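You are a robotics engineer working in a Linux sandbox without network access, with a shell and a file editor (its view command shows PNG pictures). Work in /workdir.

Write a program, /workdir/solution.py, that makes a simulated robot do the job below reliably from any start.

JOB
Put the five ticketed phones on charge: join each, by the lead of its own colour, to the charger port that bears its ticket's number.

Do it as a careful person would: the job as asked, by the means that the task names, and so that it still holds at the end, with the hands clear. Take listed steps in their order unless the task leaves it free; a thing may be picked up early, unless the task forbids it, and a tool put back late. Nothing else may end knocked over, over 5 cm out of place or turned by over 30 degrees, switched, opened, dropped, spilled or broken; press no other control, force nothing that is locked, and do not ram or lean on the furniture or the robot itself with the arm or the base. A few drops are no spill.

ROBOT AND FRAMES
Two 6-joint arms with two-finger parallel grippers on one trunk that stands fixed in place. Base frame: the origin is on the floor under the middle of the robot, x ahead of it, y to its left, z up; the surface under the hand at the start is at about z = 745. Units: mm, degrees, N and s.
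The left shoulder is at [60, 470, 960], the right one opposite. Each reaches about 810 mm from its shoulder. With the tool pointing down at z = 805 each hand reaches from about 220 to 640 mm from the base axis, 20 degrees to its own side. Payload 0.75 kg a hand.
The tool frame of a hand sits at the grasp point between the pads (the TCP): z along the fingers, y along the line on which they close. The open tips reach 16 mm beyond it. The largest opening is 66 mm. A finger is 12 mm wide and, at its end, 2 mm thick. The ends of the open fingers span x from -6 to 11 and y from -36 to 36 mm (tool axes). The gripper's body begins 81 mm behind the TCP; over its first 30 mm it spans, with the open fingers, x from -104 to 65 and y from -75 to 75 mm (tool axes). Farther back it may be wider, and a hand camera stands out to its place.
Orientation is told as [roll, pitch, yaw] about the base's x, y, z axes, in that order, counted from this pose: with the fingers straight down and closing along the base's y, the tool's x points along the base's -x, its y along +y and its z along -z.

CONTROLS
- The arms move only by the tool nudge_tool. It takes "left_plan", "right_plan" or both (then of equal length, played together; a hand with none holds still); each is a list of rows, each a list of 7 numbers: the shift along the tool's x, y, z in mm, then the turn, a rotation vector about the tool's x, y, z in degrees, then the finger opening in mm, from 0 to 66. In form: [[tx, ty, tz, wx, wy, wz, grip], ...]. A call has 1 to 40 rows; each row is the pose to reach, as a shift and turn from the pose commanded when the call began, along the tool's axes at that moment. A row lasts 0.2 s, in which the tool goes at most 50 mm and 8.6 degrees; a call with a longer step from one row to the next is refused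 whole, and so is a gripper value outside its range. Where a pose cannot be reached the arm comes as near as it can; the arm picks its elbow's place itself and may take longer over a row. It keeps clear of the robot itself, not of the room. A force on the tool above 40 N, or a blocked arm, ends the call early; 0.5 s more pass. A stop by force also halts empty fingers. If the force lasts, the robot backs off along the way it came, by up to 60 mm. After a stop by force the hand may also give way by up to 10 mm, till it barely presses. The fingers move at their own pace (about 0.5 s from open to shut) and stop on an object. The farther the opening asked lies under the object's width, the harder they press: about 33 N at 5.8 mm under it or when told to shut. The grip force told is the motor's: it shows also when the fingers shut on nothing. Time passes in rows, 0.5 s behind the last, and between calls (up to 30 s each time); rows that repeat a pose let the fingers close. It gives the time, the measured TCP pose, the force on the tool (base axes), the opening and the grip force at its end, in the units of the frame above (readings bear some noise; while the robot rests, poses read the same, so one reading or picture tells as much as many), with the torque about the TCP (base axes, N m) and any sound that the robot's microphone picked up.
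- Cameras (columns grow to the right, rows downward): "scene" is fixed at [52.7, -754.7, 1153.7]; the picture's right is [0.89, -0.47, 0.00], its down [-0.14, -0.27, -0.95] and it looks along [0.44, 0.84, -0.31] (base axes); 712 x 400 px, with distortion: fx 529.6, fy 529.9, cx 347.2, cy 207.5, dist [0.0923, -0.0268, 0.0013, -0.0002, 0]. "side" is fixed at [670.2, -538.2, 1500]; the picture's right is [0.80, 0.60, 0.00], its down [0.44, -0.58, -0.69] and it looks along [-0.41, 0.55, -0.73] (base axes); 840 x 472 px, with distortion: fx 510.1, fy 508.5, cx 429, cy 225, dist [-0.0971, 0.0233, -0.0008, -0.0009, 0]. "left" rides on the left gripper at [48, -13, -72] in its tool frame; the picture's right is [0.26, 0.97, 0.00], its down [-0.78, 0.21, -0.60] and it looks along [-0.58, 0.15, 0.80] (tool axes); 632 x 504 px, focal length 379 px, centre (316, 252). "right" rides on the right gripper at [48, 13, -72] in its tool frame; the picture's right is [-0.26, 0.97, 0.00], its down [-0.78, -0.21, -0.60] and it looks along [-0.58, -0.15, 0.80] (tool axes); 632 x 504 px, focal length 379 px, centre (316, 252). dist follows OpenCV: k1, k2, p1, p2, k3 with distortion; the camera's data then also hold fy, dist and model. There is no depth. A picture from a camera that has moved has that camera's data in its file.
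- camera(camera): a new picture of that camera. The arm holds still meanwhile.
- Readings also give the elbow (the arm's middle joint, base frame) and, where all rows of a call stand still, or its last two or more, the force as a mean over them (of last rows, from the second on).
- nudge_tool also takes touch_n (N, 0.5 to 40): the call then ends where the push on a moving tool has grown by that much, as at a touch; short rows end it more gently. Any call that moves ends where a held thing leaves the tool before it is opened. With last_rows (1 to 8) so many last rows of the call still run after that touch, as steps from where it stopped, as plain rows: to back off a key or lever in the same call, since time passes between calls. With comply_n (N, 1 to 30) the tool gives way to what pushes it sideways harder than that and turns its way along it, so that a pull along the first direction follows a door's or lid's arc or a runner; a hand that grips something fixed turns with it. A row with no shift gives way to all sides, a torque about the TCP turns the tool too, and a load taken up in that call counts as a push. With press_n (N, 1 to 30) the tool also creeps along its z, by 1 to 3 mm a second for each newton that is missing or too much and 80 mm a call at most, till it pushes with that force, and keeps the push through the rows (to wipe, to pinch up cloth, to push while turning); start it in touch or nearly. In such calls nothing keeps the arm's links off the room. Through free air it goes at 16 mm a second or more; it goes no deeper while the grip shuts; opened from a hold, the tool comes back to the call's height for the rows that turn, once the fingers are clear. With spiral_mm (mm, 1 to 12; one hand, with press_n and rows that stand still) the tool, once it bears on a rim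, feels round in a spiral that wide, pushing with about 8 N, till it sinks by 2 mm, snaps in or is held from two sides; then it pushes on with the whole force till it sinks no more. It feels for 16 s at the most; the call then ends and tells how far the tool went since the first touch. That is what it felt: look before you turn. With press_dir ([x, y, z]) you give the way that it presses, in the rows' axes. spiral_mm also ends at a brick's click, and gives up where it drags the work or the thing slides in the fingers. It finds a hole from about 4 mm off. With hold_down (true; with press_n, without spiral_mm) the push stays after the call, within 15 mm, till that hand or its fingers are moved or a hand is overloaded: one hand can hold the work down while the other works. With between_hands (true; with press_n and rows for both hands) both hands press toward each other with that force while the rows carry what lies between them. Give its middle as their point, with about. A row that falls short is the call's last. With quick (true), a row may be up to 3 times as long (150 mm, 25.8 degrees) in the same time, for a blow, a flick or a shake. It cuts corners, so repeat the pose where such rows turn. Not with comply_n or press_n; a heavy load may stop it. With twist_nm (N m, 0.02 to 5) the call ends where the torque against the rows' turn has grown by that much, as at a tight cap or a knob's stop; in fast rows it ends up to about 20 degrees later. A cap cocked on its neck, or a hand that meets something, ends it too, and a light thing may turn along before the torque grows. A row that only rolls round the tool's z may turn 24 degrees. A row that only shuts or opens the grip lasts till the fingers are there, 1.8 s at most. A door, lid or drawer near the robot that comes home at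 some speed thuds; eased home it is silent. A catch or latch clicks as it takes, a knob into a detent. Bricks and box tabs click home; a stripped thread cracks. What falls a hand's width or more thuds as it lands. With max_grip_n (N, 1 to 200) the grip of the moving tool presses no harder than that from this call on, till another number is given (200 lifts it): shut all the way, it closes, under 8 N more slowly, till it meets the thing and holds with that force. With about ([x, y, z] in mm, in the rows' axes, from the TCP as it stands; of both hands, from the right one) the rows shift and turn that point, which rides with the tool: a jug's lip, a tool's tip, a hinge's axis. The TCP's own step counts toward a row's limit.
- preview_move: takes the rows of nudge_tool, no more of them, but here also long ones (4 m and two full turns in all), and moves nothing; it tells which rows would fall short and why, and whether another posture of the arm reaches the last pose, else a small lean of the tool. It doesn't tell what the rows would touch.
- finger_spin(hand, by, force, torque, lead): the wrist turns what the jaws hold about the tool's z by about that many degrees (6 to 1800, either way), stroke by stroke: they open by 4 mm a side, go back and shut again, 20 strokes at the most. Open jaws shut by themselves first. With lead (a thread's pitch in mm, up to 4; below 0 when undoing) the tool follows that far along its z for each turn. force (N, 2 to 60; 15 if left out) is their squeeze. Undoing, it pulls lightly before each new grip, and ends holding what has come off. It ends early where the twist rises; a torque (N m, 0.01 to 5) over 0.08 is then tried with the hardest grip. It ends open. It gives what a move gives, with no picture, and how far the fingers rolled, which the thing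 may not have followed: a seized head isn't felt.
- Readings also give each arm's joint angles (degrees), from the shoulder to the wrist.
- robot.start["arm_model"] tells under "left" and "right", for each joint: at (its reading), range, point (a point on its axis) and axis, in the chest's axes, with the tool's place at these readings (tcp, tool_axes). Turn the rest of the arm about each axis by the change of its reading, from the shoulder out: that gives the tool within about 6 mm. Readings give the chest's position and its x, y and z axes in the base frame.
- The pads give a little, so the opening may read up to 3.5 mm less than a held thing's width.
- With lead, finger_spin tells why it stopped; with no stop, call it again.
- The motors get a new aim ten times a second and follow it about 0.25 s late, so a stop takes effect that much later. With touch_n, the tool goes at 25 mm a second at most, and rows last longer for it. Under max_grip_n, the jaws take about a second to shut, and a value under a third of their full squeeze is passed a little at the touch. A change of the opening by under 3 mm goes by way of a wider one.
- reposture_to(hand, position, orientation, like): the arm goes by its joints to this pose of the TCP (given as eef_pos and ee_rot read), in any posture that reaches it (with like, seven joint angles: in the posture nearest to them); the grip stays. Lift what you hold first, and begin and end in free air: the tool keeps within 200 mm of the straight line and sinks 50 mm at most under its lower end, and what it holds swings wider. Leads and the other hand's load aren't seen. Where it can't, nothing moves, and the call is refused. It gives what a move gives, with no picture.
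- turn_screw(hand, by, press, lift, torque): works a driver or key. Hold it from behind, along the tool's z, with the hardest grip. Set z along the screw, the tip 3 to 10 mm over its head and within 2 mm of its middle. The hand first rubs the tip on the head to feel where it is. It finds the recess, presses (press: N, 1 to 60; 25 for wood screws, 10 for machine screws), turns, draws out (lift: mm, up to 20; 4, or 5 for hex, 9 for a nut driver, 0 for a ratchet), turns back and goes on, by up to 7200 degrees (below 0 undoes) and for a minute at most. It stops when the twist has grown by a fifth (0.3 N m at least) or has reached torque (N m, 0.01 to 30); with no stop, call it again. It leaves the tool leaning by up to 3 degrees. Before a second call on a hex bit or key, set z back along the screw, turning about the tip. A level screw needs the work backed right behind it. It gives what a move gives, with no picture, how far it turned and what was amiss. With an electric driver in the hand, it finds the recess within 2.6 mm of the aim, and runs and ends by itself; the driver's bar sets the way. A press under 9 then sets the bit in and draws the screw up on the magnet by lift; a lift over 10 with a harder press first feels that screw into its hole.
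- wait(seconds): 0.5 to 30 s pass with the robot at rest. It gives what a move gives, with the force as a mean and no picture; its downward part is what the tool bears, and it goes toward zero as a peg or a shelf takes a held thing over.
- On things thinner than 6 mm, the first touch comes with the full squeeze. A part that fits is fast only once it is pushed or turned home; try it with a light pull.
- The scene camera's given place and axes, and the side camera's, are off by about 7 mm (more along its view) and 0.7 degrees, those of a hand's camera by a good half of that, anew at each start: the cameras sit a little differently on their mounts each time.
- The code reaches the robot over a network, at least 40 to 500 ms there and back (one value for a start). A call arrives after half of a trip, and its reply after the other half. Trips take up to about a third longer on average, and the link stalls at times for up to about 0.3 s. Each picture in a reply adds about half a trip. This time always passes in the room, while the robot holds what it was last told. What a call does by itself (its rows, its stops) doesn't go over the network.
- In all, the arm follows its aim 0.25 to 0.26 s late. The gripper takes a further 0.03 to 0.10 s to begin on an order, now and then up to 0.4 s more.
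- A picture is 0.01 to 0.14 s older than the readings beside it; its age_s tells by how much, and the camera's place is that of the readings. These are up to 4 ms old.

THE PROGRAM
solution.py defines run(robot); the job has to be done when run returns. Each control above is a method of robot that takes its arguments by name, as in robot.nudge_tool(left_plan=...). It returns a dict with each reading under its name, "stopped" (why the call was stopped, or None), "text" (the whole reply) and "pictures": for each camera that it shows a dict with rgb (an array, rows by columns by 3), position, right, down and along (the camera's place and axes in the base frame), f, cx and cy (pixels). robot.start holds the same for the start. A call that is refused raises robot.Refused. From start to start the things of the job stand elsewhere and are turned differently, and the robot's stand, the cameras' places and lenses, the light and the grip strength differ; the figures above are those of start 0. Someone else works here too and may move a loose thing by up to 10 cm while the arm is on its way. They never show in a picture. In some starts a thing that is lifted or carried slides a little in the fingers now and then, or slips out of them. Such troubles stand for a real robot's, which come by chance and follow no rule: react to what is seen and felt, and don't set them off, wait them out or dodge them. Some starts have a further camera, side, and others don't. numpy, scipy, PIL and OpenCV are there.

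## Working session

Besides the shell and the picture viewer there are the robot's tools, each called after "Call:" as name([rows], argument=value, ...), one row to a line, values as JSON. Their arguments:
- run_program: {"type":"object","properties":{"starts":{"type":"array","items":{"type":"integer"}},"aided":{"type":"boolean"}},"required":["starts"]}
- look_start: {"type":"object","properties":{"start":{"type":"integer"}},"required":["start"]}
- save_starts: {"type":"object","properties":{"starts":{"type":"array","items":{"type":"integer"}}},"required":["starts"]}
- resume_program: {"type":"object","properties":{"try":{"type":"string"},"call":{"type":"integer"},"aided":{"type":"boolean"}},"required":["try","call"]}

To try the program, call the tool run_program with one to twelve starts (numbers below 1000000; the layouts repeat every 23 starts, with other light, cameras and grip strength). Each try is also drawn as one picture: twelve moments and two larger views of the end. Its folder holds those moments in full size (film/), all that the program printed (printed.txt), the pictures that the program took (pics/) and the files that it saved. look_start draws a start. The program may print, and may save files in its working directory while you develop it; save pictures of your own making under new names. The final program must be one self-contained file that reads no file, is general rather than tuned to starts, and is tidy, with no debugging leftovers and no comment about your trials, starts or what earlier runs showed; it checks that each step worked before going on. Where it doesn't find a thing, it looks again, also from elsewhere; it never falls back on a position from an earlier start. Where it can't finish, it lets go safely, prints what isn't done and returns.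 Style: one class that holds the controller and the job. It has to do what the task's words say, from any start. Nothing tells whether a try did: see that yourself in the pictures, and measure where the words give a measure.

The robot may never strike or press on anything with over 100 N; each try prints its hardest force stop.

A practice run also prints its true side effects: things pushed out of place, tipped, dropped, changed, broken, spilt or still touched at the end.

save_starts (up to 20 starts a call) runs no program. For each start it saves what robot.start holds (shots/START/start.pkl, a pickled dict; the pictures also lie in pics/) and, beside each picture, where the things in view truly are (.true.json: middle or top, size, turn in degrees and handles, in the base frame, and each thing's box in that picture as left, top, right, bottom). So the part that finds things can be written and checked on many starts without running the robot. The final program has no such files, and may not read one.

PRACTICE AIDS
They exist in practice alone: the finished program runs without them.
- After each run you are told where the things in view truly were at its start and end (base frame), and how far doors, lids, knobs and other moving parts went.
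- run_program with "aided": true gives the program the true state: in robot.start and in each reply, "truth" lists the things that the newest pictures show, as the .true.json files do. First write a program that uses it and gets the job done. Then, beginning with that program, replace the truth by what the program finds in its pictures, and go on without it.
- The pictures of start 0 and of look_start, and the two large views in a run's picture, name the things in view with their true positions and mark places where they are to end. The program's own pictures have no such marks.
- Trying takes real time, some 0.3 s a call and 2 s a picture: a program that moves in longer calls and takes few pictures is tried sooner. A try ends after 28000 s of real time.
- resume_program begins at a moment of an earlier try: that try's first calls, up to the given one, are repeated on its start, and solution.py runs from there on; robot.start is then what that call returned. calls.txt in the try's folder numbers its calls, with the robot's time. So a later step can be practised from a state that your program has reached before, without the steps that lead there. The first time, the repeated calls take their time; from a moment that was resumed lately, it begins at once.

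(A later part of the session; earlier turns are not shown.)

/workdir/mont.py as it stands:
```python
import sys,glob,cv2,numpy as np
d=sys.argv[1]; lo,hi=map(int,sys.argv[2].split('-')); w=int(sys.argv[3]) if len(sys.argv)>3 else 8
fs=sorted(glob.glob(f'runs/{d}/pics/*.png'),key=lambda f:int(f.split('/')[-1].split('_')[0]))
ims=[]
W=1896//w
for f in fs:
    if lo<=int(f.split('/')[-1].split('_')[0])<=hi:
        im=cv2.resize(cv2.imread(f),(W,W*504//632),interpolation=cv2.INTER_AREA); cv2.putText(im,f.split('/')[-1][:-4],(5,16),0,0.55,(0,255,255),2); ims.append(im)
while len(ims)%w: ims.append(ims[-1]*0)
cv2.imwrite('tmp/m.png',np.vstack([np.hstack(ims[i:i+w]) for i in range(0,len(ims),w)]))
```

View /workdir/runs/035_start134/film.png

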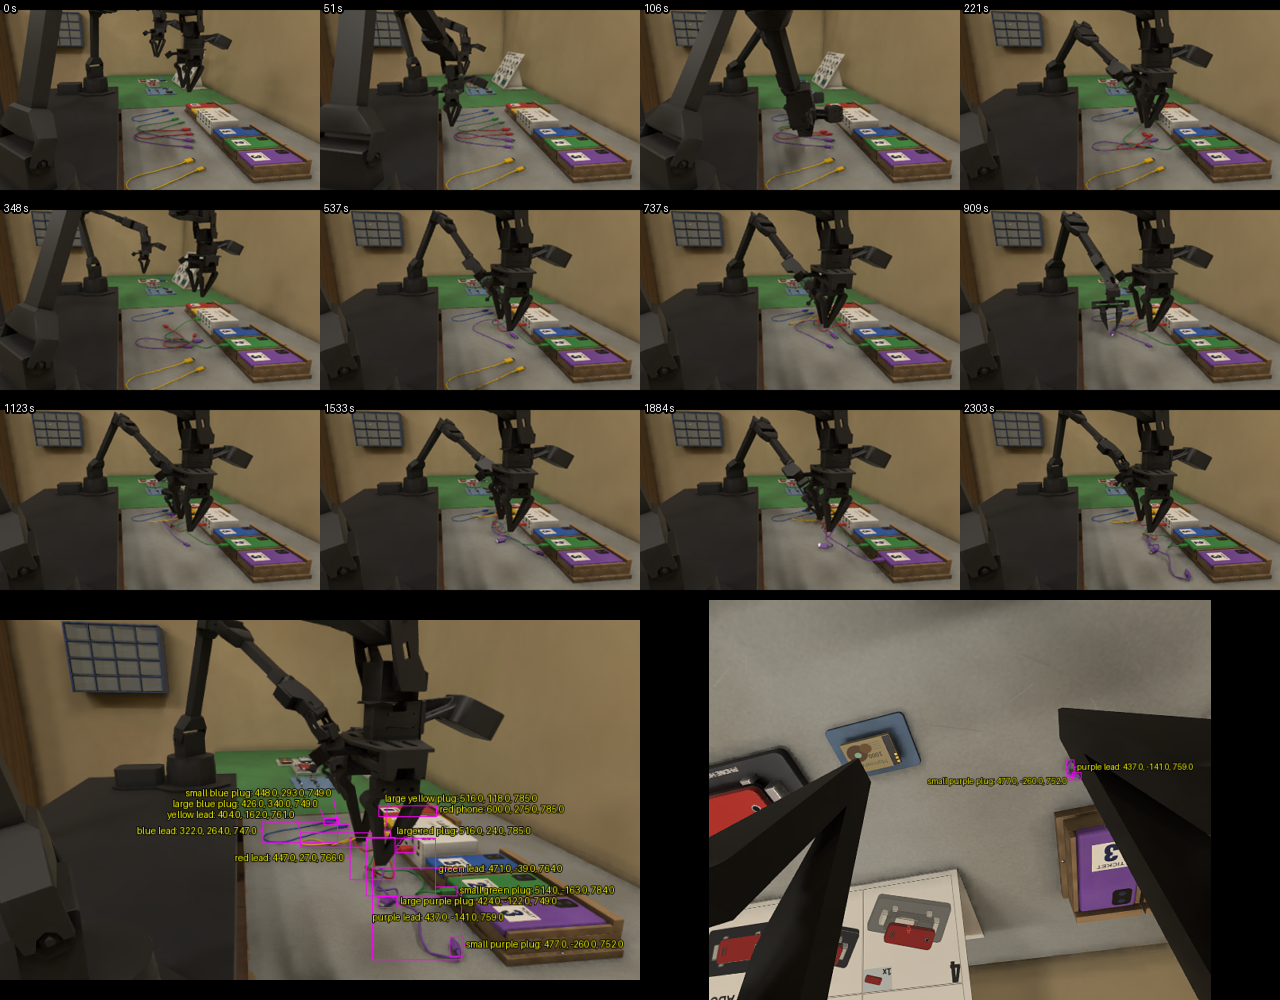

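```bash
cd /workdir && ls runs/035_start134/pics | sed -n '1,640p' | awk -F_ '{print $1}' | tr '\n' ' ' | cut -c1-400; grep -n "camera" runs/035_start134/calls.txt | awk '{print NR": "$1}' | awk -F'[: ]+' '$2>=426 && $2<=440 || $2>=655 && $2<=670 || $2>=138&&$2<=145'
```

```text
000 000 000 000 000 000 000 000 004 004 006 006 009 009 011 011 014 014 016 016 020 020 023 023 025 025 028 028 030 030 033 033 035 035 038 038 042 042 045 045 047 047 050 050 052 052 064 064 067 067 070 070 082 082 087 087 090 090 1009 1009 1015 1015 1018 1018 1020 1020 1023 1023 1025 1025 1035 1035 1038 1038 1040 1040 1064 1064 1066 1066 1068 1068 1070 1070 1073 1073 1075 1075 1077 1077 1079 107
31: 142:142
32: 144:144
72: 429:429
73: 432:432
74: 434:434
75: 436:436
76: 438:438
134: 659:659
135: 662:662
136: 664:664
137: 667:667
138: 669:669
```

```bash
cd /workdir && python mont.py 035_start134 426-545 6
```

```text
(no output)
```

View /workdir/tmp/m.png

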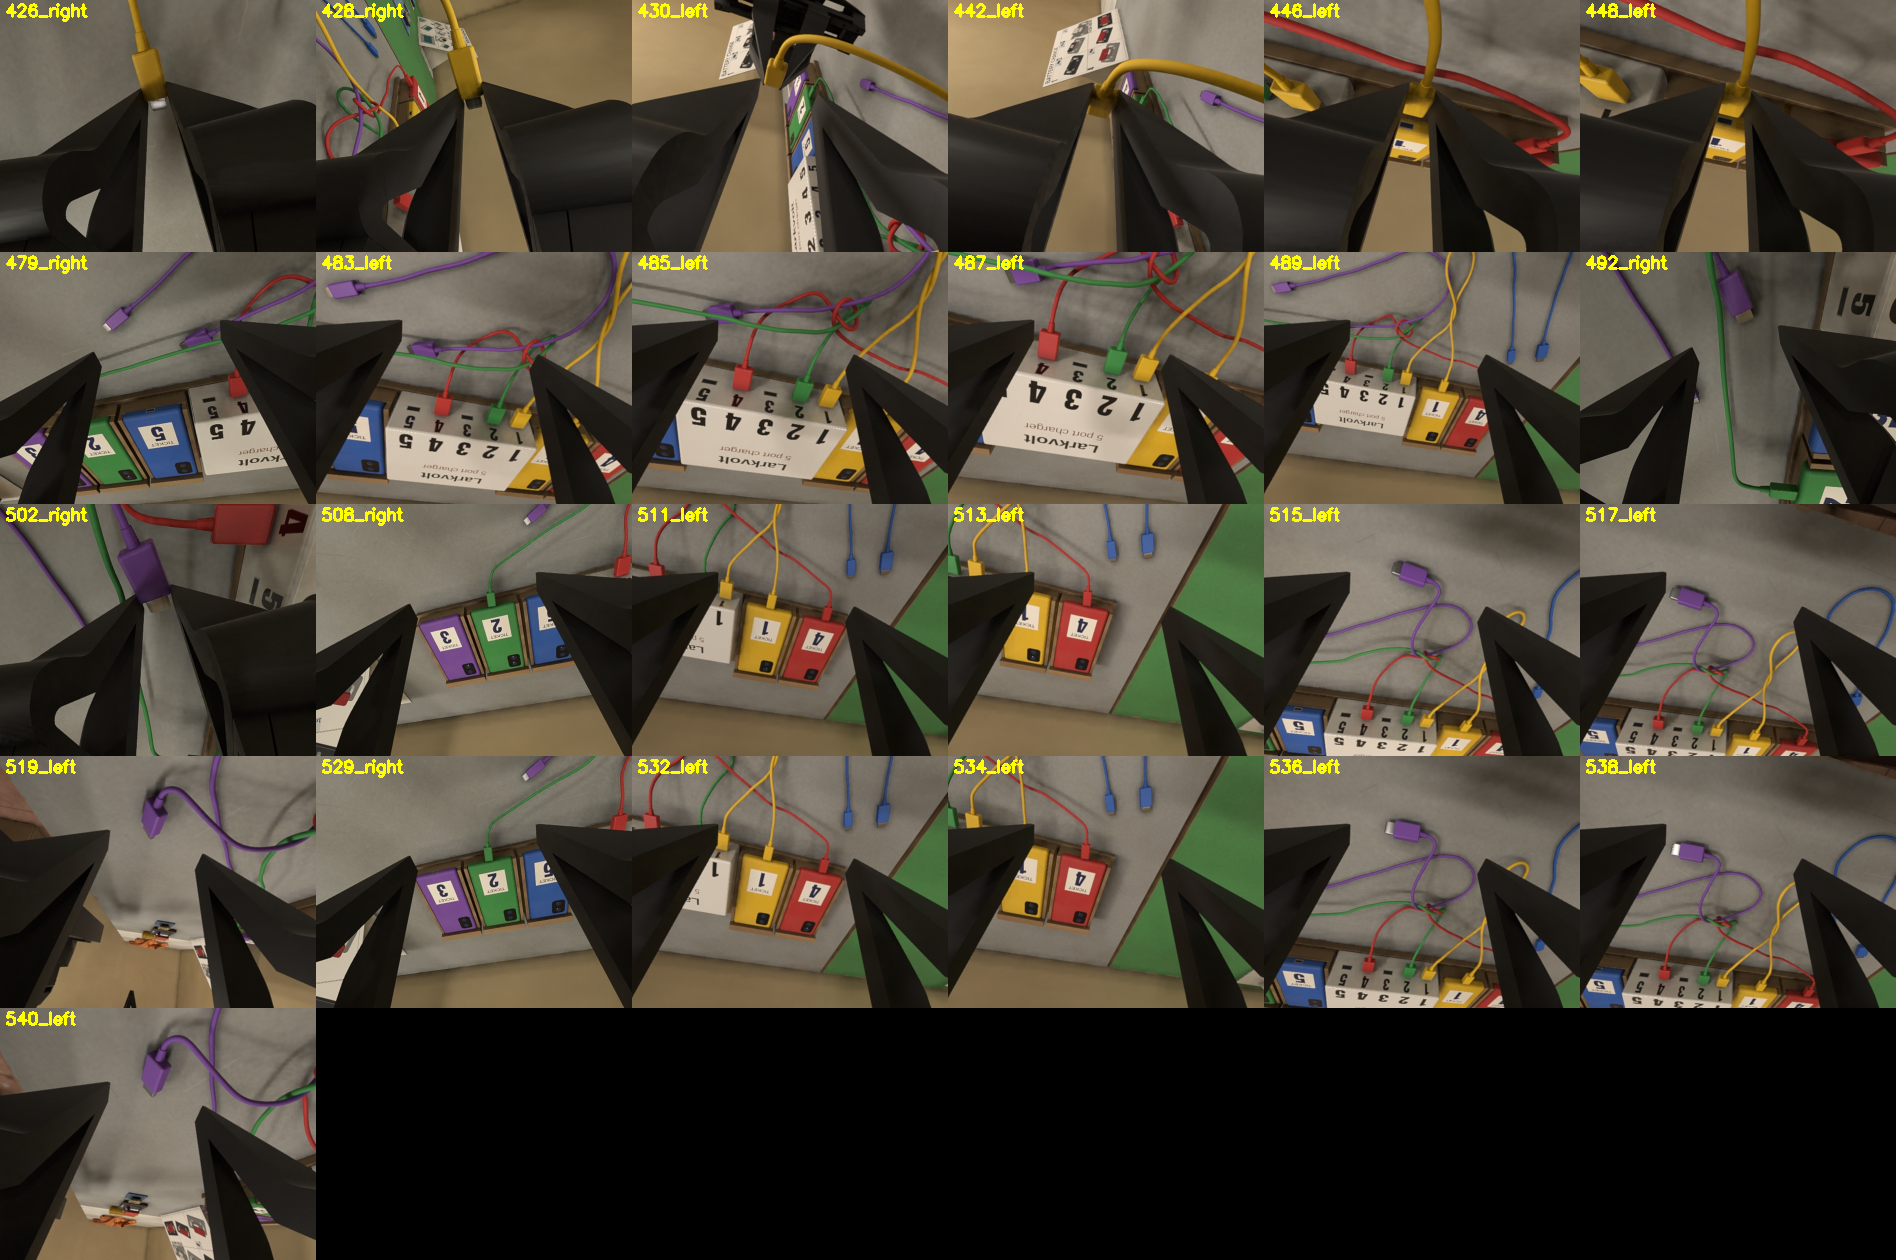

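```bash
cd /workdir && for s in 108 111 119 120 130 131 134 135 143 144 146 157; do for r in $(ls -d runs/02[89]_start$s runs/030_start$s runs/035_start$s 2>/dev/null); do echo -n "$r $(tail -1 $r/calls.txt | awk '{print $2}') sb=$(grep -c Setback $r/printed.txt) | "; done; echo; done; grep -h "TOUCHUP\|touchup" runs/035_*/notes.txt | head -20; grep -h "stopped" runs/035_*/printed.txt | cut -c1-260
```

```text
runs/028_start108 1368.4 sb=3 | runs/035_start108 1322.7 sb=3 | 
runs/028_start111 1083.3 sb=1 | runs/035_start111 1163.8 sb=0 | 
runs/029_start119 1549.5 sb=3 | runs/035_start119 1122.7 sb=2 | 
runs/029_start120 1031.0 sb=0 | runs/035_start120 1308.5 sb=0 | 
runs/030_start130 1257.6 sb=3 | runs/035_start130 1974.1 sb=12 | 
runs/030_start131 933.4 sb=1 | runs/035_start131 1162.6 sb=0 | 
runs/029_start134 1188.1 sb=0 | runs/035_start134 2302.4 sb=4 | 
runs/030_start135 961.9 sb=1 | runs/035_start135 1255.2 sb=2 | 
runs/030_start143 931.9 sb=0 | runs/035_start143 1227.9 sb=0 | 
runs/030_start144 1252.6 sb=2 | runs/035_start144 1428.3 sb=2 | 
runs/030_start146 1167.8 sb=2 | runs/035_start146 1143.9 sb=1 | 
runs/030_start157 1125.4 sb=1 | runs/035_start157 1196.4 sb=1 | 
CK 740 t1237 TOUCHUP small red
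CK 681 t1080 TOUCHUP small green
CK 690 t1081 TOUCHUP small red
CK 737 t1168 TOUCHUP large red
CK 740 t1107 TOUCHUP large red
CK 769 t1144 TOUCHUP small red
Setback with the small plug for bay 3: the left hand was stopped: stopped in row 7 (left hand): the held thing left the tool; the commanded pose is now the measured one
Setback with the small plug for bay 3: the left hand was stopped: stopped in row 4 (left hand): the force on the tool passed its limit at 40 N (the readings are from after the stop); the commanded pose is now the measured one
Setback with the large plug for bay 2: the right hand was stopped: stopped in row 17 (right hand): the held thing left the tool; the commanded pose is now the measured one
Setback with the small plug for bay 5: the right hand was stopped: stopped in row 9 (right hand): the held thing left the tool; the commanded pose is now the measured one
Setback with the large plug for bay 3: the left hand was stopped: stopped in row 9 (left hand): the held thing left the tool; the commanded pose is now the measured one
```

```bash
cd /workdir && cat src/b_arm.py
```

```text
class ChargingJob:
    """The controller of both arms, their sight, and the job."""

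    def __init__(self, robot):
        self.robot = robot
        self.arms = [self.new_arm("left", 1), self.new_arm("right", -1)]
        self.random = np.random.default_rng(0)
        self.leads, self.plugs, self.views = [], [], []
        self.time, self.snapped, self.popped = 0.0, False, False
        self.troubles = (RuntimeError, ValueError, IndexError, cv2.error, robot.Refused)
        self.table = np.full(MAP_SHAPE, UNSEEN, np.uint8)

    # ------------------------------------------------------------------ the arms

    def new_arm(self, name, side):
        start = self.robot.start
        model, chest = start["arm_model"][name], frame(shift=start["chest position"])
        chest[:3, :3] = Rotation.from_matrix(np.transpose(start["chest axes"])).as_matrix()
        home = frame(shift=model["tcp"])
        home[:3, :3] = Rotation.from_matrix(np.transpose(model["tool_axes"])).as_matrix()
        state = np.zeros(len(FIRST_SPREAD))
        state[RACK] = WORKPLACE
        arm = SimpleNamespace(
            name=name, side=side, home=chest @ home, rest=np.array(model["at"])[JOINTS] * DEG,
            axes=unit(np.array(model["axis"])[JOINTS]) @ chest[:3, :3].T,
            pivots=carry(chest, np.array(model["point"])[JOINTS]), limits=np.array(model["range"])[JOINTS].T * DEG,
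            state=state, covariance=np.diag(FIRST_SPREAD ** 2), friction=FRICTION, white=None, held=None, grip=66.0,
            parked=False, located=False)
        arm.limits[0, ELBOW] = LEAST_BEND
        arm.mount = inverse(arm.home) @ self.camera_reading(start["pictures"][name])
        arm.joints = arm.last_seen = arm.rest
        self.take_readings(arm, start)
        arm.command = arm.joints + self.softness(arm, arm.joints)[0]
        return arm

    @staticmethod
    def camera_reading(picture):
        pose = frame(shift=picture["position"])
        pose[:3, :3] = Rotation.from_matrix(np.transpose([picture[k] for k in ("right", "down", "along")])).as_matrix()
        return pose

    @staticmethod
    def forward(arm, joints):
        """The tool's pose in the base frame, and how it turns and shifts with each joint."""
        pose, axes, pivots = np.eye(4), [], []
        for axis, pivot, angle in zip(arm.axes, arm.pivots, joints - arm.rest):
            axes.append(pose[:3, :3] @ axis)
            pivots.append(carry(pose, pivot))
            turn = frame(axis * angle)
            turn[:3, 3] = pivot - turn[:3, :3] @ pivot
            pose = pose @ turn
        pose = pose @ arm.home
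        return pose, np.c_[axes, np.cross(axes, pose[:3, 3] - pivots)].T

    def backward(self, arm, goal, joints):
        """The joint angles near the given ones that put the tool at a pose in the base frame, and the miss."""
        weights = np.array([200, 200, 200, 1, 1, 1])
        for _ in range(40):
            pose, jacobian = self.forward(arm, joints)
            miss = np.r_[twist(goal @ inverse(pose))[:3], goal[:3, 3] - pose[:3, 3]] * weights
            if np.abs(miss).max() < 0.01:
                break
            jacobian = jacobian * weights[:, None]
            step = np.linalg.solve(jacobian.T @ jacobian + 20 * np.eye(6), jacobian.T @ miss)
            joints = joints + step / max(1, np.abs(step).max() / 0.3)
        return joints, np.linalg.norm(miss)

    def take_readings(self, arm, reply):
        reading = hand_pose(reply[arm.name + "_eef_pos"], *reply[arm.name + "_ee_rot"])
        arm.joints = self.backward(arm, reading, np.array(reply[arm.name + "_joint angles"])[JOINTS] * DEG)[0]
        arm.width = reply[arm.name + "_gripper_width"]
        arm.force = np.array(reply[arm.name + "_wrist_force"])

    @staticmethod
    def rack(state):
        """The rack's pose in the base frame."""
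        return frame((0, 0, state[RACK][3]), state[RACK][:3])

    def tool(self, arm, state=None):
        """Where the tool truly is."""
        state = arm.state if state is None else state
        return nudged(inverse(self.rack(state)) @ self.forward(arm, arm.joints + state[OFFSETS])[0], state[SLACK])

    def mount(self, arm, state=None):
        """Where the camera truly sits on the tool."""
        return nudged(arm.mount, (arm.state if state is None else state)[MOUNT])

    def camera(self, arm, state=None):
        return self.tool(arm, state) @ self.mount(arm, state)

    def joints_for(self, arm, pose, near, margin):
        """The joint readings at which the tool truly has a pose, or None if it is out of reach."""
        offsets = arm.state[OFFSETS]
        goal = self.rack(arm.state) @ pose @ inverse(nudged(np.eye(4), arm.state[SLACK]))
        joints, miss = self.backward(arm, goal, near + offsets)
        joints = joints - offsets
        inside = np.all((joints > arm.limits[0] + margin) & (joints < arm.limits[1] - margin))
        return joints if miss < 0.5 and inside else None

    def route(self, arm, goals, stride, margin=BARE, leeway=40, start=None):
        """Joint readings along straight lines through the goals, or None if they leave the arm's reach.

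        Where a line lies just out of reach, it is drawn in toward the shoulder, by the leeway at the most.
        """
        here, joints = start or (self.tool(arm), arm.joints)
        path, shoulder = [], carry(inverse(self.rack(arm.state)), arm.pivots[1])
        for goal in goals:
            change = twist(inverse(here) @ goal)
            count = int(max(np.linalg.norm(change[3:]) / stride, np.linalg.norm(change[:3]) / (6 * DEG))) + 1
            for part in np.arange(1, count + 1) / count:
                pose = nudged(here, change * part)
                inward = unit((shoulder - (pose @ WRIST)[:3]) * (1, 1, 0))
                tries = (self.joints_for(arm, shifted(pose, inward * way), joints, margin)
                         for way in range(0, leeway + 1, 2))
                joints = next((each for each in tries if each is not None), None)
                if joints is None or (pose @ WRIST)[2] < LOWEST_WRIST:
                    return None
                path.append(joints)
            here = goal
        return path

    def softness(self, arm, joints):
        """The sag and the friction of each joint; the shoulder's grow with the arm's reach."""
        wrist, load = self.forward(arm, joints)[0] @ WRIST, np.ones(6)
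        load[1] = np.hypot(*(wrist[:2] - arm.pivots[1][:2])) / 500
        return SAG * load, arm.friction * load

    def move(self, arm, *goals, stride=30.0, grip=None):
        """Takes the tool along straight lines through the goals."""
        path = self.route(arm, goals, stride)
        if path is None:
            raise RuntimeError(f"the {arm.name} hand cannot reach that far")
        if grip is not None:
            arm.grip = float(grip)
        self.glide(arm, path)

    def glide(self, arm, path):
        """Runs through joint readings, and eases to a halt."""
        path = [arm.joints, *path]
        while np.abs(path[-1] - path[-2])[:3].max() > 0.5 * DEG:
            path.insert(-1, 0.45 * path[-2] + 0.55 * path[-1])
        for piece in np.array_split(path[1:], len(path) // 30 + 1):
            self.follow(arm, piece)

    def follow(self, arm, path):
        """Runs through joint readings; each joint is sent beyond its aim by what its friction swallows."""
        before = reached = arm.joints
        play = arm.command - before - self.softness(arm, before)[0]
        commands, way, run = [arm.command], np.zeros(6), np.zeros(6)
        for aim in path:
            step = np.where(np.abs(aim - reached) > SMALLEST_STEP, aim - reached, 0)
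            run = np.where(step * way < 0, 0, run) + np.abs(step)
            reached, way = reached + step, np.where(step != 0, np.sign(step), way)
            sag, friction = self.softness(arm, aim)
            beyond = np.maximum(friction - 0.08 * DEG, way * play) * (FRICTION > 0)
            commands.append(np.where(way != 0, reached + sag + way * beyond, arm.command))
        self.send(arm, commands[1:])
        sag, friction = self.softness(arm, arm.joints)
        went = arm.joints - before
        play = np.clip(commands[-1] - arm.joints - sag, -friction - 0.4 * DEG, friction + 0.4 * DEG)
        sliding = (run > 0.5 * DEG) | (went * way > 0.1 * DEG)
        arm.command = arm.joints + sag + np.where(sliding & (FRICTION > 0), way * friction, play)

    def send(self, arm, commands):
        """Sends the motors through a list of aims, as rows of shifts and turns."""
        poses = [self.forward(arm, arm.command)[0]]
        for command in (*commands, commands[-1]):
            change = twist(inverse(poses[-1]) @ self.forward(arm, command)[0])
            count = int(max(np.linalg.norm(change[3:]) / 49, np.linalg.norm(change[:3]) / (8.4 * DEG))) + 1
            poses += [nudged(poses[-1], change * part) for part in np.arange(1, count + 1) / count]
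        for first in range(0, len(poses) - 1, MOST_ROWS):
            rows = [twist(inverse(poses[first]) @ pose) for pose in poses[first + 1:][:MOST_ROWS]]
            self.nudge(arm, [[*row[3:].tolist(), *(row[:3] / DEG).tolist(), arm.grip] for row in rows])
        arm.command = commands[-1]

    def leverage(self, arm, point):
        """Where a point that rides with the tool is, and how it shifts with each joint."""
        at, shift = slope(lambda state: carry(self.tool(arm, state), point), arm.state, FIRST_SPREAD * 1e-3)
        return at, shift[:, OFFSETS]

    def trim(self, arm, point, place):
        """A small step of the three large joints that takes a point, which rides with the tool, to a place.

        A joint that turns back and overshoots has less friction than was thought.
        """
        at, shift = self.leverage(arm, point)
        step = np.r_[np.linalg.solve(shift[:, :3], place - at), 0, 0, 0]
        aim = arm.joints + step / max(1, np.abs(step).max() / (3 * DEG))
        play = arm.command - arm.joints - self.softness(arm, arm.joints)[0]
        self.follow(arm, [aim])
        overshoot = (arm.joints - aim) * np.sign(step) * (step * play < 0) * (np.abs(step) > SMALLEST_STEP)
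        arm.friction = np.clip(arm.friction - 0.12 * overshoot, 0.6 * FRICTION, 1.15 * FRICTION)

    def settle(self, arm, goal, tolerance):
        """Trims the fingertips to their place in a pose; gives how far they stay above it.

        The tolerance tells how far they may lie off: along, across, above and below.
        """
        place = carry(goal, TIPS)
        for count in range(4):
            along, across, up = (carry(self.tool(arm), TIPS) - place) @ level(goal)[:3, :3]
            there = np.all(np.less((abs(along), abs(across), up, -up), tolerance))
            if there or count == 3 or (count and arm.force[2] > 6):
                break
            self.trim(arm, TIPS, place + (0, 0, up if -tolerance[3] < up < 0 else 0))
        if max(abs(along), abs(across)) > 7:
            raise RuntimeError(f"the {arm.name} hand did not get to its place")
        return up

    def nudge(self, arm, rows, **options):
        reply = self.robot.nudge_tool(**{arm.name + "_plan": rows}, **options)
        for each in self.arms:
            self.take_readings(each, reply)
        self.listen(reply)
        self.time = reply["time"]
        if reply["stopped"]:
            arm.command = arm.joints + self.softness(arm, arm.joints)[0]
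            raise RuntimeError(f"the {arm.name} hand was stopped: {reply['stopped']}")

    def listen(self, reply):
        self.snapped |= "snap" in reply["text"]
        self.popped |= "pop" in reply["text"]

    def set_grip(self, arm, width, squeeze=FULL_GRIP):
        arm.grip = float(width)
        self.nudge(arm, [[0, 0, 0, 0, 0, 0, arm.grip]] * (2 if width else 3), max_grip_n=squeeze)

    def shut(self, arm):
        """Closes the fingers lightly, so that a thing can settle between them, and then squeezes it."""
        for squeeze in (LIGHT_GRIP, FULL_GRIP):
            self.set_grip(arm, 0, squeeze)

    # ------------------------------------------------------------------ getting about

    def other(self, arm):
        return self.arms[arm is self.arms[0]]

    def from_base(self, arm, place, **angles):
        return hand_pose(np.subtract(place, arm.state[RACK][:3]), **angles)

    def ready_pose(self, arm):
        return self.from_base(arm, (360, 220 * arm.side, 900))

    def spare_reach(self, arm, poses):
        """About how much farther the arm could stretch than it has to for some poses."""
        wrists = (self.rack(arm.state) @ poses @ WRIST)[..., :3]
        return REACH - np.linalg.norm(wrists - arm.pivots[1], axis=-1)

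    def ease(self, arm, pose, margin=AMPLE):
        """How far (degrees) the wrist stays from lying straight on its way down to a pose; 0 if out of reach."""
        if self.spare_reach(arm, pose) < -15:
            return 0
        ready = self.ready_pose(arm)
        path = self.route(arm, (raised(pose), pose), 60, margin, 0, (ready, self.joints_for(arm, ready, arm.rest, 0)))
        return 0 if path is None else max(np.min(path, 0)[WRIST_BEND] / DEG, 0)

    def has_room(self, pose, opening, margin=2):
        """Whether a hand at this pose stays clear of the rack, by that margin, and of the plugs in it."""
        x, y, z = carry(pose, np.r_[finger_points(opening), GRIPPER_BODY]).T
        top = np.where(np.abs(y) < CHARGER[1][1] + 10, CHARGER[1][2], HOLE_HEIGHT + PHONE[2])
        hits = (x > -margin) & (z < top + 5)
        for plug in self.plugs:
            hits |= plug.seated & (x > -38) & (np.abs(y - plug.hole) < 14) & (z < HOLE_HEIGHT + 9)
        return not hits.any()

    def travel(self, arm, goal, grip=None):
        """Goes up, across and down to a pose, with the other hand out of the way."""
        self.park(self.other(arm))
        arm.parked = False
        here, there = raised(self.tool(arm)), raised(goal)
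        halfway = hand_pose((here + there)[:3, 3] / 2, yaw=-30 * arm.side)
        for detour, bend in (([], 12), ([halfway], 8), ([], 5), ([halfway], 2), ([self.ready_pose(arm)], 0)):
            path = self.route(arm, (here, *detour, there, goal), 60)
            if path is not None and np.min(path, 0)[WRIST_BEND] > bend * DEG:
                break
        self.move(arm, here, *detour, there, goal, stride=20 if arm.held else 35, grip=grip)

    def park(self, arm):
        """Lifts a hand and takes it aside by its joints, which works from any posture."""
        if not arm.parked:
            up = self.route(arm, [raised(self.tool(arm))], 40) or [arm.joints - (0, 10 * DEG, 0, 0, 0, 0)]
            aside = self.joints_for(arm, self.from_base(arm, (320, 370 * arm.side, 960)), arm.rest, 0)
            count = int(np.max(np.abs(aside - up[-1]) / DEG / (3, 3, 4, 5, 5, 5))) + 2
            self.glide(arm, [*up[:-1], *np.linspace(up[-1], aside, count)])
            arm.parked = True
```

```bash
cd /workdir && grep -n "CK 222" -A40 runs/035_start119/notes.txt | cut -c1-220 | head -60; echo ------; grep -n "CK 409" -A40 runs/035_start130/notes.txt | cut -c1-220 | head -50
```

```text
330:CK 222 t338 ADVANCE small blue
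331-  #223 r t342 [-211.7 -373.4  217.2] [-0.2 -0.5 -0.2] want [ -653 -2782   439] miss [ 12 -62  23 -36  -2  42] F [1.5 1.  0.2] w 27.4 j5 71 
332-  #224 l t344 [-134.9  197.2  125. ] [-0.4 -0.1 -0.4] want [ 1934  3257 -2314] miss [-11  30 -48  28 -11 -61] F [-1.1  1.6 -0.3] w 65.9 j5 58 
333-  #225 look l 70 [0.1 0.2 0. ] [-0.  -0.2  0.2]
334-   fit small blue [-108.5  195.3    3.5] [  0.1   0.2 -20.2] q 0.90 m 1.05 looks 1 cpu 0.0
335- found small blue [-108.5  195.3    3.5] [  0.1   0.2 -20.2] TRUE [-107.8  194.9    4. ] yaw -21.0 tilt 90 z[0. 8.]
336-   covers [(45, 5, 5), (50, 5, 14), (55, 5, 17), (60, 5, 20), (65, 5, 26), (70, 5, 32), (75, 5, 41)]
337- leg left passed cost 18.7 grip 17.2 [ 5.8  0.  14.3] [ 0. 12.  0.] 26.207830746650224 behind 1 draw 25 body cpu 0.2
338-  #226 l t346 [-186.9  214.1  126.1] [-0.4 -0.1 -0.1] want [ 294 -838 1300] miss [ 25  13 -44  28   1  -3] F [ 1.3 -1.7 -0.8] w 65.9 j5 54 
339-  #227 look l 61 [ 0.1  0.  -0. ] [-0.1 -0.  -0.3]
340-   covers []
341- leg left passed cost 7.4 grip 5.9 [ 5.8  0.  14.3] [ 0. 12.  0.] 26.207830746650224 behind 1 draw 25 body cpu 0.2
342-  #228 l t348 [-134.   162.4  124.7] [-0.1  0.3 -0. ] want [   35  1224 -1907] miss [-13   7  -7  32   9 -32] F [-1.   1.3  0.6] w 65.9 j5 61 
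343-  #229 look l 77 [-0.   0.1 -0. ] [-0. -0.  0.]
344-   covers []
345- leg left passed cost 7.0 grip 5.5 [ 5.8  0.  14.3] [ 0. 12.  0.] 26.207830746650224 behind 1 draw 25 body cpu 0.2
346-  #230 l t352 [-94.  191.   73.7] [  0.3  11.9 -19.4] want [ -727  1439 -1331] miss [  1 -63  77 -13 -19  78] F [ 0.2 -1.2  0.9] w 39.9 j5 71 
347-  #231 look l 33 [-0.  0. -0.] [ 0.  -0.2  0.8]
348-   approach [-108.4  195.4    3.5] [ -0.   -0.  -20.3] TRUE [-107.8  194.9    4. ] yaw -21.0 tilt 90 z[0. 8.] goal [-103.   193.3   18.1] [ -0.   12.  -20.3]
349- grip 1 t353.1 -> 0.0 26.1 F [ 0.4 -0.1  0.4]
350-  #233 l t355 [-102.2  191.9   30.1] [ -0.   11.6 -20.5] want [ 32 300 345] miss [ 12   8  -4  -7 -43   1] F [ 0.4 -0.4  1.1] w 0.0 j5 64 
351-   settled 2.2 above
352- grip 26.207830746650224 t356.6 -> 26.1 0.1 F [-1.2 -0.2  0.9]
353-  #235 l t358 [-100.6  193.9   18.8] [  0.2  12.5 -20.5] want [-16 173 -94] miss [ -8 -11  -5 -35 -24  11] F [-2.1  1.   0.5] w 26.1 j5 64 
354-     trim to [-109.8  195.9    3.3] off [2.3 0.6 0.7] fr [36. 82. 48.]
355-   settled 0.7 above
356- grip 0 7 t363.6 -> 14.6 7.7 F [-1.9  0.7  1.7]
357- grip 0 200 t364.8 -> 12.6 32.8 F [-1.9  1.1  0.8]
358-    STOPPED 238 stopped in row 4 (left hand): the force on the tool passed its limit at 40 N (the readings are from after the stop); the commanded pose is now the measured one
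359-  #238 l t366 [-114.6  187.4   26.6] [ -1.5  12.4 -20.4] want [  82 -886  687] miss [  19  610 -334  184 -334  -86] F [-2.1  2.5  0.4] w 11.4 j5 63 stopped in row 4 (left hand): the force on the tool passed its limit
360-SETBACK small blue RuntimeError('the left hand was stopped: stopped in row 4 (left hand): the force on the tool passed its limit at 40 N (the readings are from after the stop); the commanded pose is now the measured 
361-   recover left
362-  #239 l t367 [-113.6  186.4   26.9] [ -1.6  12.1 -20.4] want [  0 -12   0] miss [  1  10 -10   3 -32   0] F [ 0.   1.2 -1.3] w 11.4 j5 63 
363- spot [-135.  160.    0.] [  0.    0.  -27.9] cpu 0.0
364-  #240 l t370 [-131.6  154.5   30.8] [  0.1  12.  -27.8] want [ 513   75 -295] miss [ 41  30 -11   1 -27  46] F [ 0.9 -0.5  0.5] w 11.4 j5 65 
365-  #241 l t372 [-129.3  157.1   18.3] [  0.   12.1 -27.4] want [-41 130  18] miss [ -6  15 -14   9  -2  43] F [-0.7  0.9  2.9] w 11.4 j5 64 
366- grip 23.4 t373.2 -> 23.4 0.0 F [-1.   0.1  0.2]
367-  #243 l t376 [-120.3  152.    82.3] [ -0.2  11.8 -27.8] want [ -24 -531 -404] miss [ -6   2 -26  11 -25 -26] F [ 0.4 -0.3 -0.9] w 23.4 j5 73 
368-  #244 l t381 [-198.4  368.   214.9] [-0.  -0.4  0.1] want [-2086 -5004  4397] miss [ 21 -45  40 -12 -32  33] F [ 1.9 -0.4 -0.6] w 23.4 j5 67 
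369-   recover right
370-CK 244 t381 PHONES
------
639:CK 409 t694 ADVANCE small purple
640-  #410 l t698 [-132.7 -125.1  126.3] [ 0.3 -0.1 -0.9] want [ 3859  4086 -4414] miss [  50   93 -198  -24  119  -32] F [-2.3  3.1  0.3] w 65.9 j5 77 
641-  #411 look l 74 [ 0.  -0.1  0. ] [-0.6 -0.1 -0.2]
642-   fit small purple [-108.8 -131.2    6.4] [ -0.7   6.8 -78. ] q 0.84 m 0.99 looks 1 cpu 0.5
643-  #412 l t705 [-194.1  222.   218.8] [ 0.2 -0.2  0.5] want [-3320 -5640  6499] miss [-74 -43  33 -24  -1 -14] F [ 1.6 -1.7  0.2] w 65.9 j5 68 
644-  #413 r t708 [-175.4 -154.5  126.3] [0.3 0.1 0.1] want [ 3690  5852 -6823] miss [  3 -44  57  27 -32 -14] F [-2.  -3.6  0. ] w 66.0 j5 80 
645-  #414 look r 106 [0. 0. 0.] [0.3 0.  0.1]
646-   fit small purple [-108.2 -131.1    4.9] [ -0.5   3.3 -79. ] q 0.85 m 1.00 looks 2 cpu 0.3
647- found small purple [-108.2 -131.1    4.9] [ -0.5   3.3 -79. ] TRUE [-111.2 -131.7   12. ] yaw -85.0 tilt 96 z[ 5. 19.]
648-   covers [(100, 40, 43), (105, 31, 40), (110, 22, 34), (115, 16, 25), (120, 7, 16), (125, 7, 10), (155, 40, 43), (160, 34, 40), (165, 31, 37)]
649- leg left passed cost 11.2 grip 8.7 [ 3.   0.  14.5] [0. 0. 0.] 20.2412478634054 behind 1 draw 0 body cpu 0.2
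650-  #415 r t715 [-205.9 -520.7  216.1] [ 0.5 -0.  -0.4] want [-3687 -5750  6724] miss [  0  30  -9  46 -40  20] F [ 2.3  1.3 -0.1] w 66.0 j5 70 
651-  #416 l t718 [-142.9  -67.7  126.2] [ 0.4  0.  -0.9] want [ 3051  4637 -4581] miss [ 53 -38  43 -25  28 -28] F [-1.1  3.   0.4] w 65.9 j5 68 
652-  #417 look l 67 [0. 0. 0.] [-0.1 -0.   0. ]
653-   covers [(100, 40, 43), (115, 16, 22), (120, 7, 19), (125, 7, 13), (155, 34, 43), (160, 25, 43), (165, 7, 25)]
654- leg left passed cost 11.0 grip 8.5 [ 3.   0.  14.5] [0. 0. 0.] 20.2412478634054 behind 1 draw 0 body cpu 0.2
655-  #418 l t721 [-106.2 -140.8  123.5] [ 0.2 -0.  -0.3] want [  185  1931 -3559] miss [-12  25 -20 -17  11 -39] F [-3.1  4.9  0.3] w 65.9 j5 84 
656-  #419 look l 73 [-0. -0.  0.] [-0.1  0.4 -0.1]
657-   covers [(85, 37, 37), (95, 40, 43), (100, 37, 43), (115, 16, 22), (120, 7, 19), (125, 7, 13), (155, 31, 43), (160, 25, 43), (165, 7, 25)]
658- leg left passed cost 11.2 grip 8.7 [ 3.   0.  14.5] [0. 0. 0.] 20.2412478634054 behind 1 draw 0 body cpu 0.2
659-  #420 l t726 [-105.6 -132.9   73.4] [  0.1   0.4 -78.8] want [-34  55 875] miss [-14  37 -81 -29  73  13] F [ 0.6 -0.2  0.3] w 33.6 j5 75 
660-  #421 look l 40 [ 0.1 -0.1  0. ] [-0.  -0.4  0.2]
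661-   approach [-109.6 -131.7    5.3] [  0.   -0.2 -81. ] TRUE [-111.2 -131.7   12. ] yaw -85.0 tilt 96 z[ 5. 19.] goal [-109.1 -134.7   18.4] [  0.   0. -81.]
662- grip 1 t728.4 -> 0.0 25.7 F [-0.2  0.4  0.5]
663-  #423 l t730 [-111.9 -130.7   35.2] [ -0.4   0.8 -81. ] want [ 31 272 167] miss [ -2 -39  98  -2  29   3] F [-2.3  1.   0.7] w 0.0 j5 71 
664-  #424 l t732 [-108.5 -134.8   33.4] [  0.2  -0.1 -81. ] want [   2   98 -155] miss [  1 -38  70 -14 -82   1] F [-2.6  3.3  0.8] w 0.0 j5 70 
665-     trim to [-109.8 -130.7   17.1] off [ 0.7 -0.2  0.3] fr [35. 85. 48.]
666-   settled 0.3 above
667- grip 20.2412478634054 t733.0 -> 20.2 0.0 F [-2.7  3.4  0.8]
668-  #426 l t734 [-107.5 -137.3   25.8] [  0.1  -0.  -81.1] want [  -1  209 -110] miss [  2 -61 -28   0  13   1] F [-3.2  3.7  4.9] w 19.9 j5 70 
669-     trim to [-109.8 -130.7    2.4] off [ 1.7 -2.6  7.4] fr [35. 85. 48.]
670-  #427 l t735 [-107.2 -137.5   25.5] [  0.1  -0.  -81.1] want [-2 70 11] miss [  1 -57 -30   0   7  -1] F [-2.9  1.6 13.3] w 19.8 j5 70 
671-     trim to [-109.8 -130.7    2.4] off [ 2.  -2.8  7.1] fr [35. 85. 51.]
672-   settled 7.1 above
673-SETBACK small purple RuntimeError('the fingers came down on something')
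674-   recover left
675-  #428 l t738 [-108.1 -134.3   77.2] [ -0.3   0.8 -81.3] want [   1 -519 -262] miss [-12  83  97  -4 -96 -21] F [ 0.1 -0.4 -2.4] w 20.1 j5 77 
676-  #429 l t744 [-191.3  216.6  220.7] [-0.2 -0.7 -1. ] want [-3170 -6610  7390] miss [  -5  -11  -36   -2  -27 -104] F [ 0.9 -1.5 -0.3] w 20.1 j5 68 
677-   recover right
678-CK 429 t744 PHONES
679-  #430 r t748 [ -99.1 -219.7  231.1] [0.4 0.1 0.3] want [ 2697  5361 -8028] miss [ -37   72 -153   33   58  -60] F [-3.6 -4.5 -1.4] w 66.0 j5 97 
```

```bash
cd /workdir && cat g9.py g0.py; cat src/a_head.py | sed -n 1,140p
```

```text
from off import *
run=sys.argv[1]; L=looks(run); ims=[]
for n in map(int,sys.argv[2].split(',')):
    im=cv2.imread(L[n][1]); cv2.putText(im,str(n),(10,30),0,1,(255,255,255),2); ims.append(im)
while len(ims)%3: ims.append(ims[0]*0)
cv2.imwrite('tmp/m.png',np.vstack([np.hstack(ims[i:i+3]) for i in range(0,len(ims),3)]))
import sys,glob,cv2,numpy as np,pickle,os
def picmap(run):
    c=f'tmp/pm_{run}.pkl'
    if os.path.exists(c): return pickle.load(open(c,'rb'))
    import off
    m={n:e[1] for n,e in off.looks(run).items()}; pickle.dump(m,open(c,'wb')); return m
def sheet(run,ns,cols=4,w=420,out='tmp/m.png'):
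    ims=[]; M=picmap(run)
    for n in ns:
        p=M[n]
        im=cv2.imread(p); im=cv2.resize(im,(w,int(w*im.shape[0]/im.shape[1])),interpolation=cv2.INTER_AREA); cv2.putText(im,f'{n}{p.split("_")[-1][0]}',(5,20),0,0.7,(0,255,255),2); ims.append(im)
    while len(ims)%cols: ims.append(0*ims[0])
    cv2.imwrite(out,np.vstack([np.hstack(ims[i:i+cols]) for i in range(0,len(ims),cols)]))
if __name__=='__main__':
    run=sys.argv[1]; ns=[]
    if os.path.exists('tmp/m.png'): os.remove('tmp/m.png')
    for a in sys.argv[2:]:
        if '-' in a: lo,hi=map(int,a.split('-')); ns+=[n for n in picmap(run) if lo<=n<=hi]
        else: ns.append(int(a))
    cols=2 if len(ns)<=4 else 3 if len(ns)<=9 else 4
    sheet(run,ns,cols,{2:560,3:440,4:360}[cols]); print(ns)
"""Joins each ticketed phone, by the lead of its colour, to the charger port of its number.

Lengths are in mm. Places are told in the rack's frame: its origin lies on the table under the
middle of the charger's front, x points into the ports, y to the left and z up. A plug's frame
lies where its nose leaves its body, with x along the nose. Poses are 4 x 4 matrices.
"""
import contextlib
import itertools
from types import SimpleNamespace

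import cv2
import numpy as np
from scipy.optimize import linear_sum_assignment
from scipy.spatial.transform import Rotation

DEG = np.pi / 180

# The rack: five phone bays beside a charger with five ports.
BAYS = (-310, -220, -130, 130, 220)
PORTS = (-62, -31, 0, 31, 62)
HOLE_HEIGHT = 40.0
CHARGER = ((1, -80, 0), (108, 80, 67))
PHONE = (152, 78, 14)
TICKET = (41.4, 23.33, 21.22)  # how far behind its phone's front its middle lies, and half its length and width

# The plugs: the body's length, width and height, the nose's, the radius of the body's edges, and how far a hand
# at their holes may be canted sideways (degrees) and opened beyond their width.
PLUGS = {
    "large": SimpleNamespace(body=(25.9, 16.7, 8.75), nose=(9.0, 12.0, 4.5), rounding=1.5, cant=25, spare=8),
    "small": SimpleNamespace(body=(23.8, 12.2, 7.7), nose=(6.3, 8.3, 2.5), rounding=1.25, cant=40, spare=16),
}
SLEEVE, CABLE = 3.3, 2.25  # radii
GRAZING = 0.12  # a face seen at a flatter angle mirrors the room and loses its colour

# The arms: the joints that move, how far each hangs off its command, and how much of it friction swallows.
JOINTS = [0, 1, 3, 4, 5, 6]
SAG = np.array([0.0, -1.35, -0.45, -0.2, 0.0, 0.1]) * DEG
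FRICTION = np.array([0.32, 0.83, 0.44, 0, 0, 0]) * DEG
STIFFNESS = np.array([130, 265, 200, 70, 90, 10]) * 1000.0  # N mm per radian
SMALLEST_STEP, MOST_ROWS = 0.02 * DEG, 40
FINGERTIP = np.array([[9.3, 0, 16.4], [-0.4, 0, 16.4]])
TIPS = np.array([4, 0, 16])
FINGER_HULL = np.r_[FINGERTIP, FINGERTIP + (0, 2, 0), [[22.7, 30.5, -50], [-28.2, 7.6, -60]]]
GRIPPER_BODY = np.array(list(itertools.product((-104, 65), (-75, 75), (-81, -111))))
WRIST = np.array([0, 0, -200, 1.0])  # in the tool's frame
REACH, LOWEST_WRIST = 588.0, 62.0  # how far the wrist gets from the shoulder, and how near it may come to the table
PAD_GIVE = 0.7
LIGHT_GRIP, FULL_GRIP = 7, 200  # limits on the squeeze, in newtons
ELBOW, WRIST_BEND, LEAST_BEND = 2, 4, 25 * DEG  # two of the joints, and how far the elbow stays bent
# How far the joints keep from their limits: in a plan, in a plan to plug in, and on the way.
AMPLE, SCANT, BARE = 3 * DEG, 1.5 * DEG, 0.3 * DEG

# What is estimated for each arm, and how far each part may lie off at first.
OFFSETS, MOUNT, RACK, SLACK = slice(0, 6), slice(6, 12), slice(12, 16), slice(16, 22)
WORKPLACE = (525, 80, 745, 0)  # the rack is sought round this place and heading in the base frame
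SLACK_SPREAD = np.array([0.25 * DEG] * 3 + [0.8] * 3)
FIRST_SPREAD = np.r_[[2.5 * DEG] * 6, [0.3 * DEG] * 3, [3.5] * 3, 25, 90, 5, 1.5 * DEG, SLACK_SPREAD]

# Picture channels in which edges are sought, and the classes of a picture's pixels.
LOW, HIGH, WARMTH, CHROMA, TINT = range(5)
DARK, GREY, WOOD, PAINT, OTHER = range(5)
DIMNESS = 0.2  # added to a pixel's brightness before its chroma is divided by it, so that grain is not taken for colour

# The map of the table has one cell per mm; a cell holds the number of a lead or one of these.
MAP_CORNER, MAP_SHAPE = np.array([-430, -470]), (428, 940)
SEAM, FREE, UNSEEN = 5, 6, 7  # a seam is where the colours of two leads run together
LAYERS = (4, 11, 18, 26, 34, 42, 50)  # the heights at which plugs are sought

FIRST_LIFT, TRAVEL_HEIGHT, NEAR_LOOK, WIDE_LOOK = 45.0, 105.0, 125.0, 230.0
OVER_CABLES = 57.0  # no cable hangs as high as this
ROOM = (-225, -35)  # the strip of the table, between the robot and the rack, in which the hands work freely
SLACK_SPAN = 330.0  # the two ends of a lead may lie this far apart without one dragging the other
LOOSE_END = 70.0  # a plug that is held by its cable farther back than this does not follow the hand
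MEETING = (380, 0, 890)  # where, in the base frame, a plug goes from hand to hand
FRONT_LEAN, REAR_LEAN = 12, -33  # how a hand leans (degrees) that holds a plug by its front, and by its rear
TURNS_IN_A_ROW = 8  # how often a plug is tried before the next
MOST_TURNS, PATIENCE = 150, 5000.0  # the tries and the seconds for all of them

# How a hand may stand over what it grips: its lean and cant (degrees), whether it is turned round, and what that costs.
REAR_STANCES = ((REAR_LEAN, 0, False, 0), (-25, 0, False, 0.2), (-18, 0, False, 0.5))
FRONT_STANCES, CABLE_STANCES = ((FRONT_LEAN, 0, False, 0),), ((-25, 0, False, 1.1),)
UPRIGHT_STANCES = tuple((0, cant, reverse, 0.6 + reverse + abs(cant) / 6)
                        for cant in (0, -20, 20) for reverse in (False, True))

# How a plug may have shifted in the fingers: pitch (degrees), along and up.
HELD_GUESSES = ((0, 0, 0), (0, -5, 0), (0, 5, 0), (0, 0, -4), (-15, 0, 0), (15, 0, 0), (0, 0, 4),
                (-35, 0, 0), (35, 0, 0), (-15, -6, -4), (15, -6, -4))

# Where a nose is tried in turn, to the left of its hole's middle and above it.
FEELING = ((0, 0), (0, 0), (0, -0.8), (0, 0.8), (0.8, 0), (-0.8, 0))
ENTERED = 2.8  # a nose that has got this deep is in its hole
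ASTRAY = 5.5  # and one that is this far beside its hole, or beyond its end, is not
PUSH_FEELING, PUSH_HOME = 9.0, 24.0  # newtons
SNUG_GAP, SNUG_SKEW = 1.3, 8 * DEG  # a plug that stands farther out of its hole, or more askew, is touched up
LOOSE_GAP = 2.4  # and one that stands this far out does not count as plugged in


def frame(turn=(0, 0, 0), shift=(0, 0, 0)):
    """The pose of a rotation vector (radians) and a shift."""
    pose = np.eye(4)
    pose[:3, :3] = cv2.Rodrigues(np.array(turn, float))[0]
    pose[:3, 3] = shift
    return pose


def twist(pose):
    """A pose's rotation vector and shift, in one row."""
    return np.r_[Rotation.from_matrix(pose[:3, :3]).as_rotvec(), pose[:3, 3]]


def nudged(pose, change):
    return pose @ frame(change[:3], change[3:])


def shifted(pose, shift):
    return frame(shift=shift) @ pose


def raised(pose):
    return shifted(pose, (0, 0, max(0, TRAVEL_HEIGHT - pose[2, 3])))


def inverse(pose):
    return np.linalg.inv(pose)


def carry(pose, points):
    return np.asarray(points, float) @ pose[:3, :3].T + pose[:3, 3]


def hand_pose(place, roll=0.0, pitch=0.0, yaw=0.0):
    """A tool pose, with the angles (degrees) counted from the fingers pointing straight down."""
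    pose = frame(shift=place)
    pose[:3, :3] = Rotation.from_euler("xyz", [roll, pitch, yaw], degrees=True).as_matrix() * [-1, 1, -1]
    return pose


def heading(pose):
    return np.arctan2(pose[1, 0], pose[0, 0])
```

```bash
cd /workdir && cat > lw.py <<'EOF'
import re,glob,sys
rows=[]
for f in sorted(glob.glob(f'runs/{sys.argv[1]}_*/notes.txt')):
    L=open(f).read().split('\n'); name=''
    for i,l in enumerate(L):
        m=re.match(r'CK (\d+) t\d+ (ADVANCE|TOUCHUP) (.*)',l)
        if m: name=m.group(3); ck=m.group(1)
        if l.startswith(' leg'): leg=l
        if l.startswith(' approach'): ap=l
        m=re.match(r' grip 0 7 t\S+ -> (\S+) ',l)
        if m:
            m2=re.match(r' grip 0 200 t\S+ -> (\S+) ',L[i+1])
            if not m2: continue
            a,b=float(m.group(1)),float(m2.group(1))
            # outcome
            out=''
            for k in L[i+2:]:
                if k.startswith('CK'): break
                if k.startswith('SETBACK'): out=k[8:90]
            rows.append((f.split('/')[1],ck,name,a,b,out,re.search(r'tilt.*?\]',ap).group(0) if 'tilt' in ap else ''))
import collections
for r in rows:
    if r[3]-r[4]>1.0: print(*r)
print(len(rows), collections.Counter(round(r[3]-r[4],1) for r in rows))
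EOF
python lw.py 035; python g9.py 035_start119 225,229,231
```

```text
Traceback (most recent call last):
  File "/workdir/lw.py", line 20, in <module>
    rows.append((f.split('/')[1],ck,name,a,b,out,re.search(r'tilt.*?\]',ap).group(0) if 'tilt' in ap else ''))
                                                                                                  ^^
NameError: name 'ap' is not defined. Did you mean: 'a'?
```

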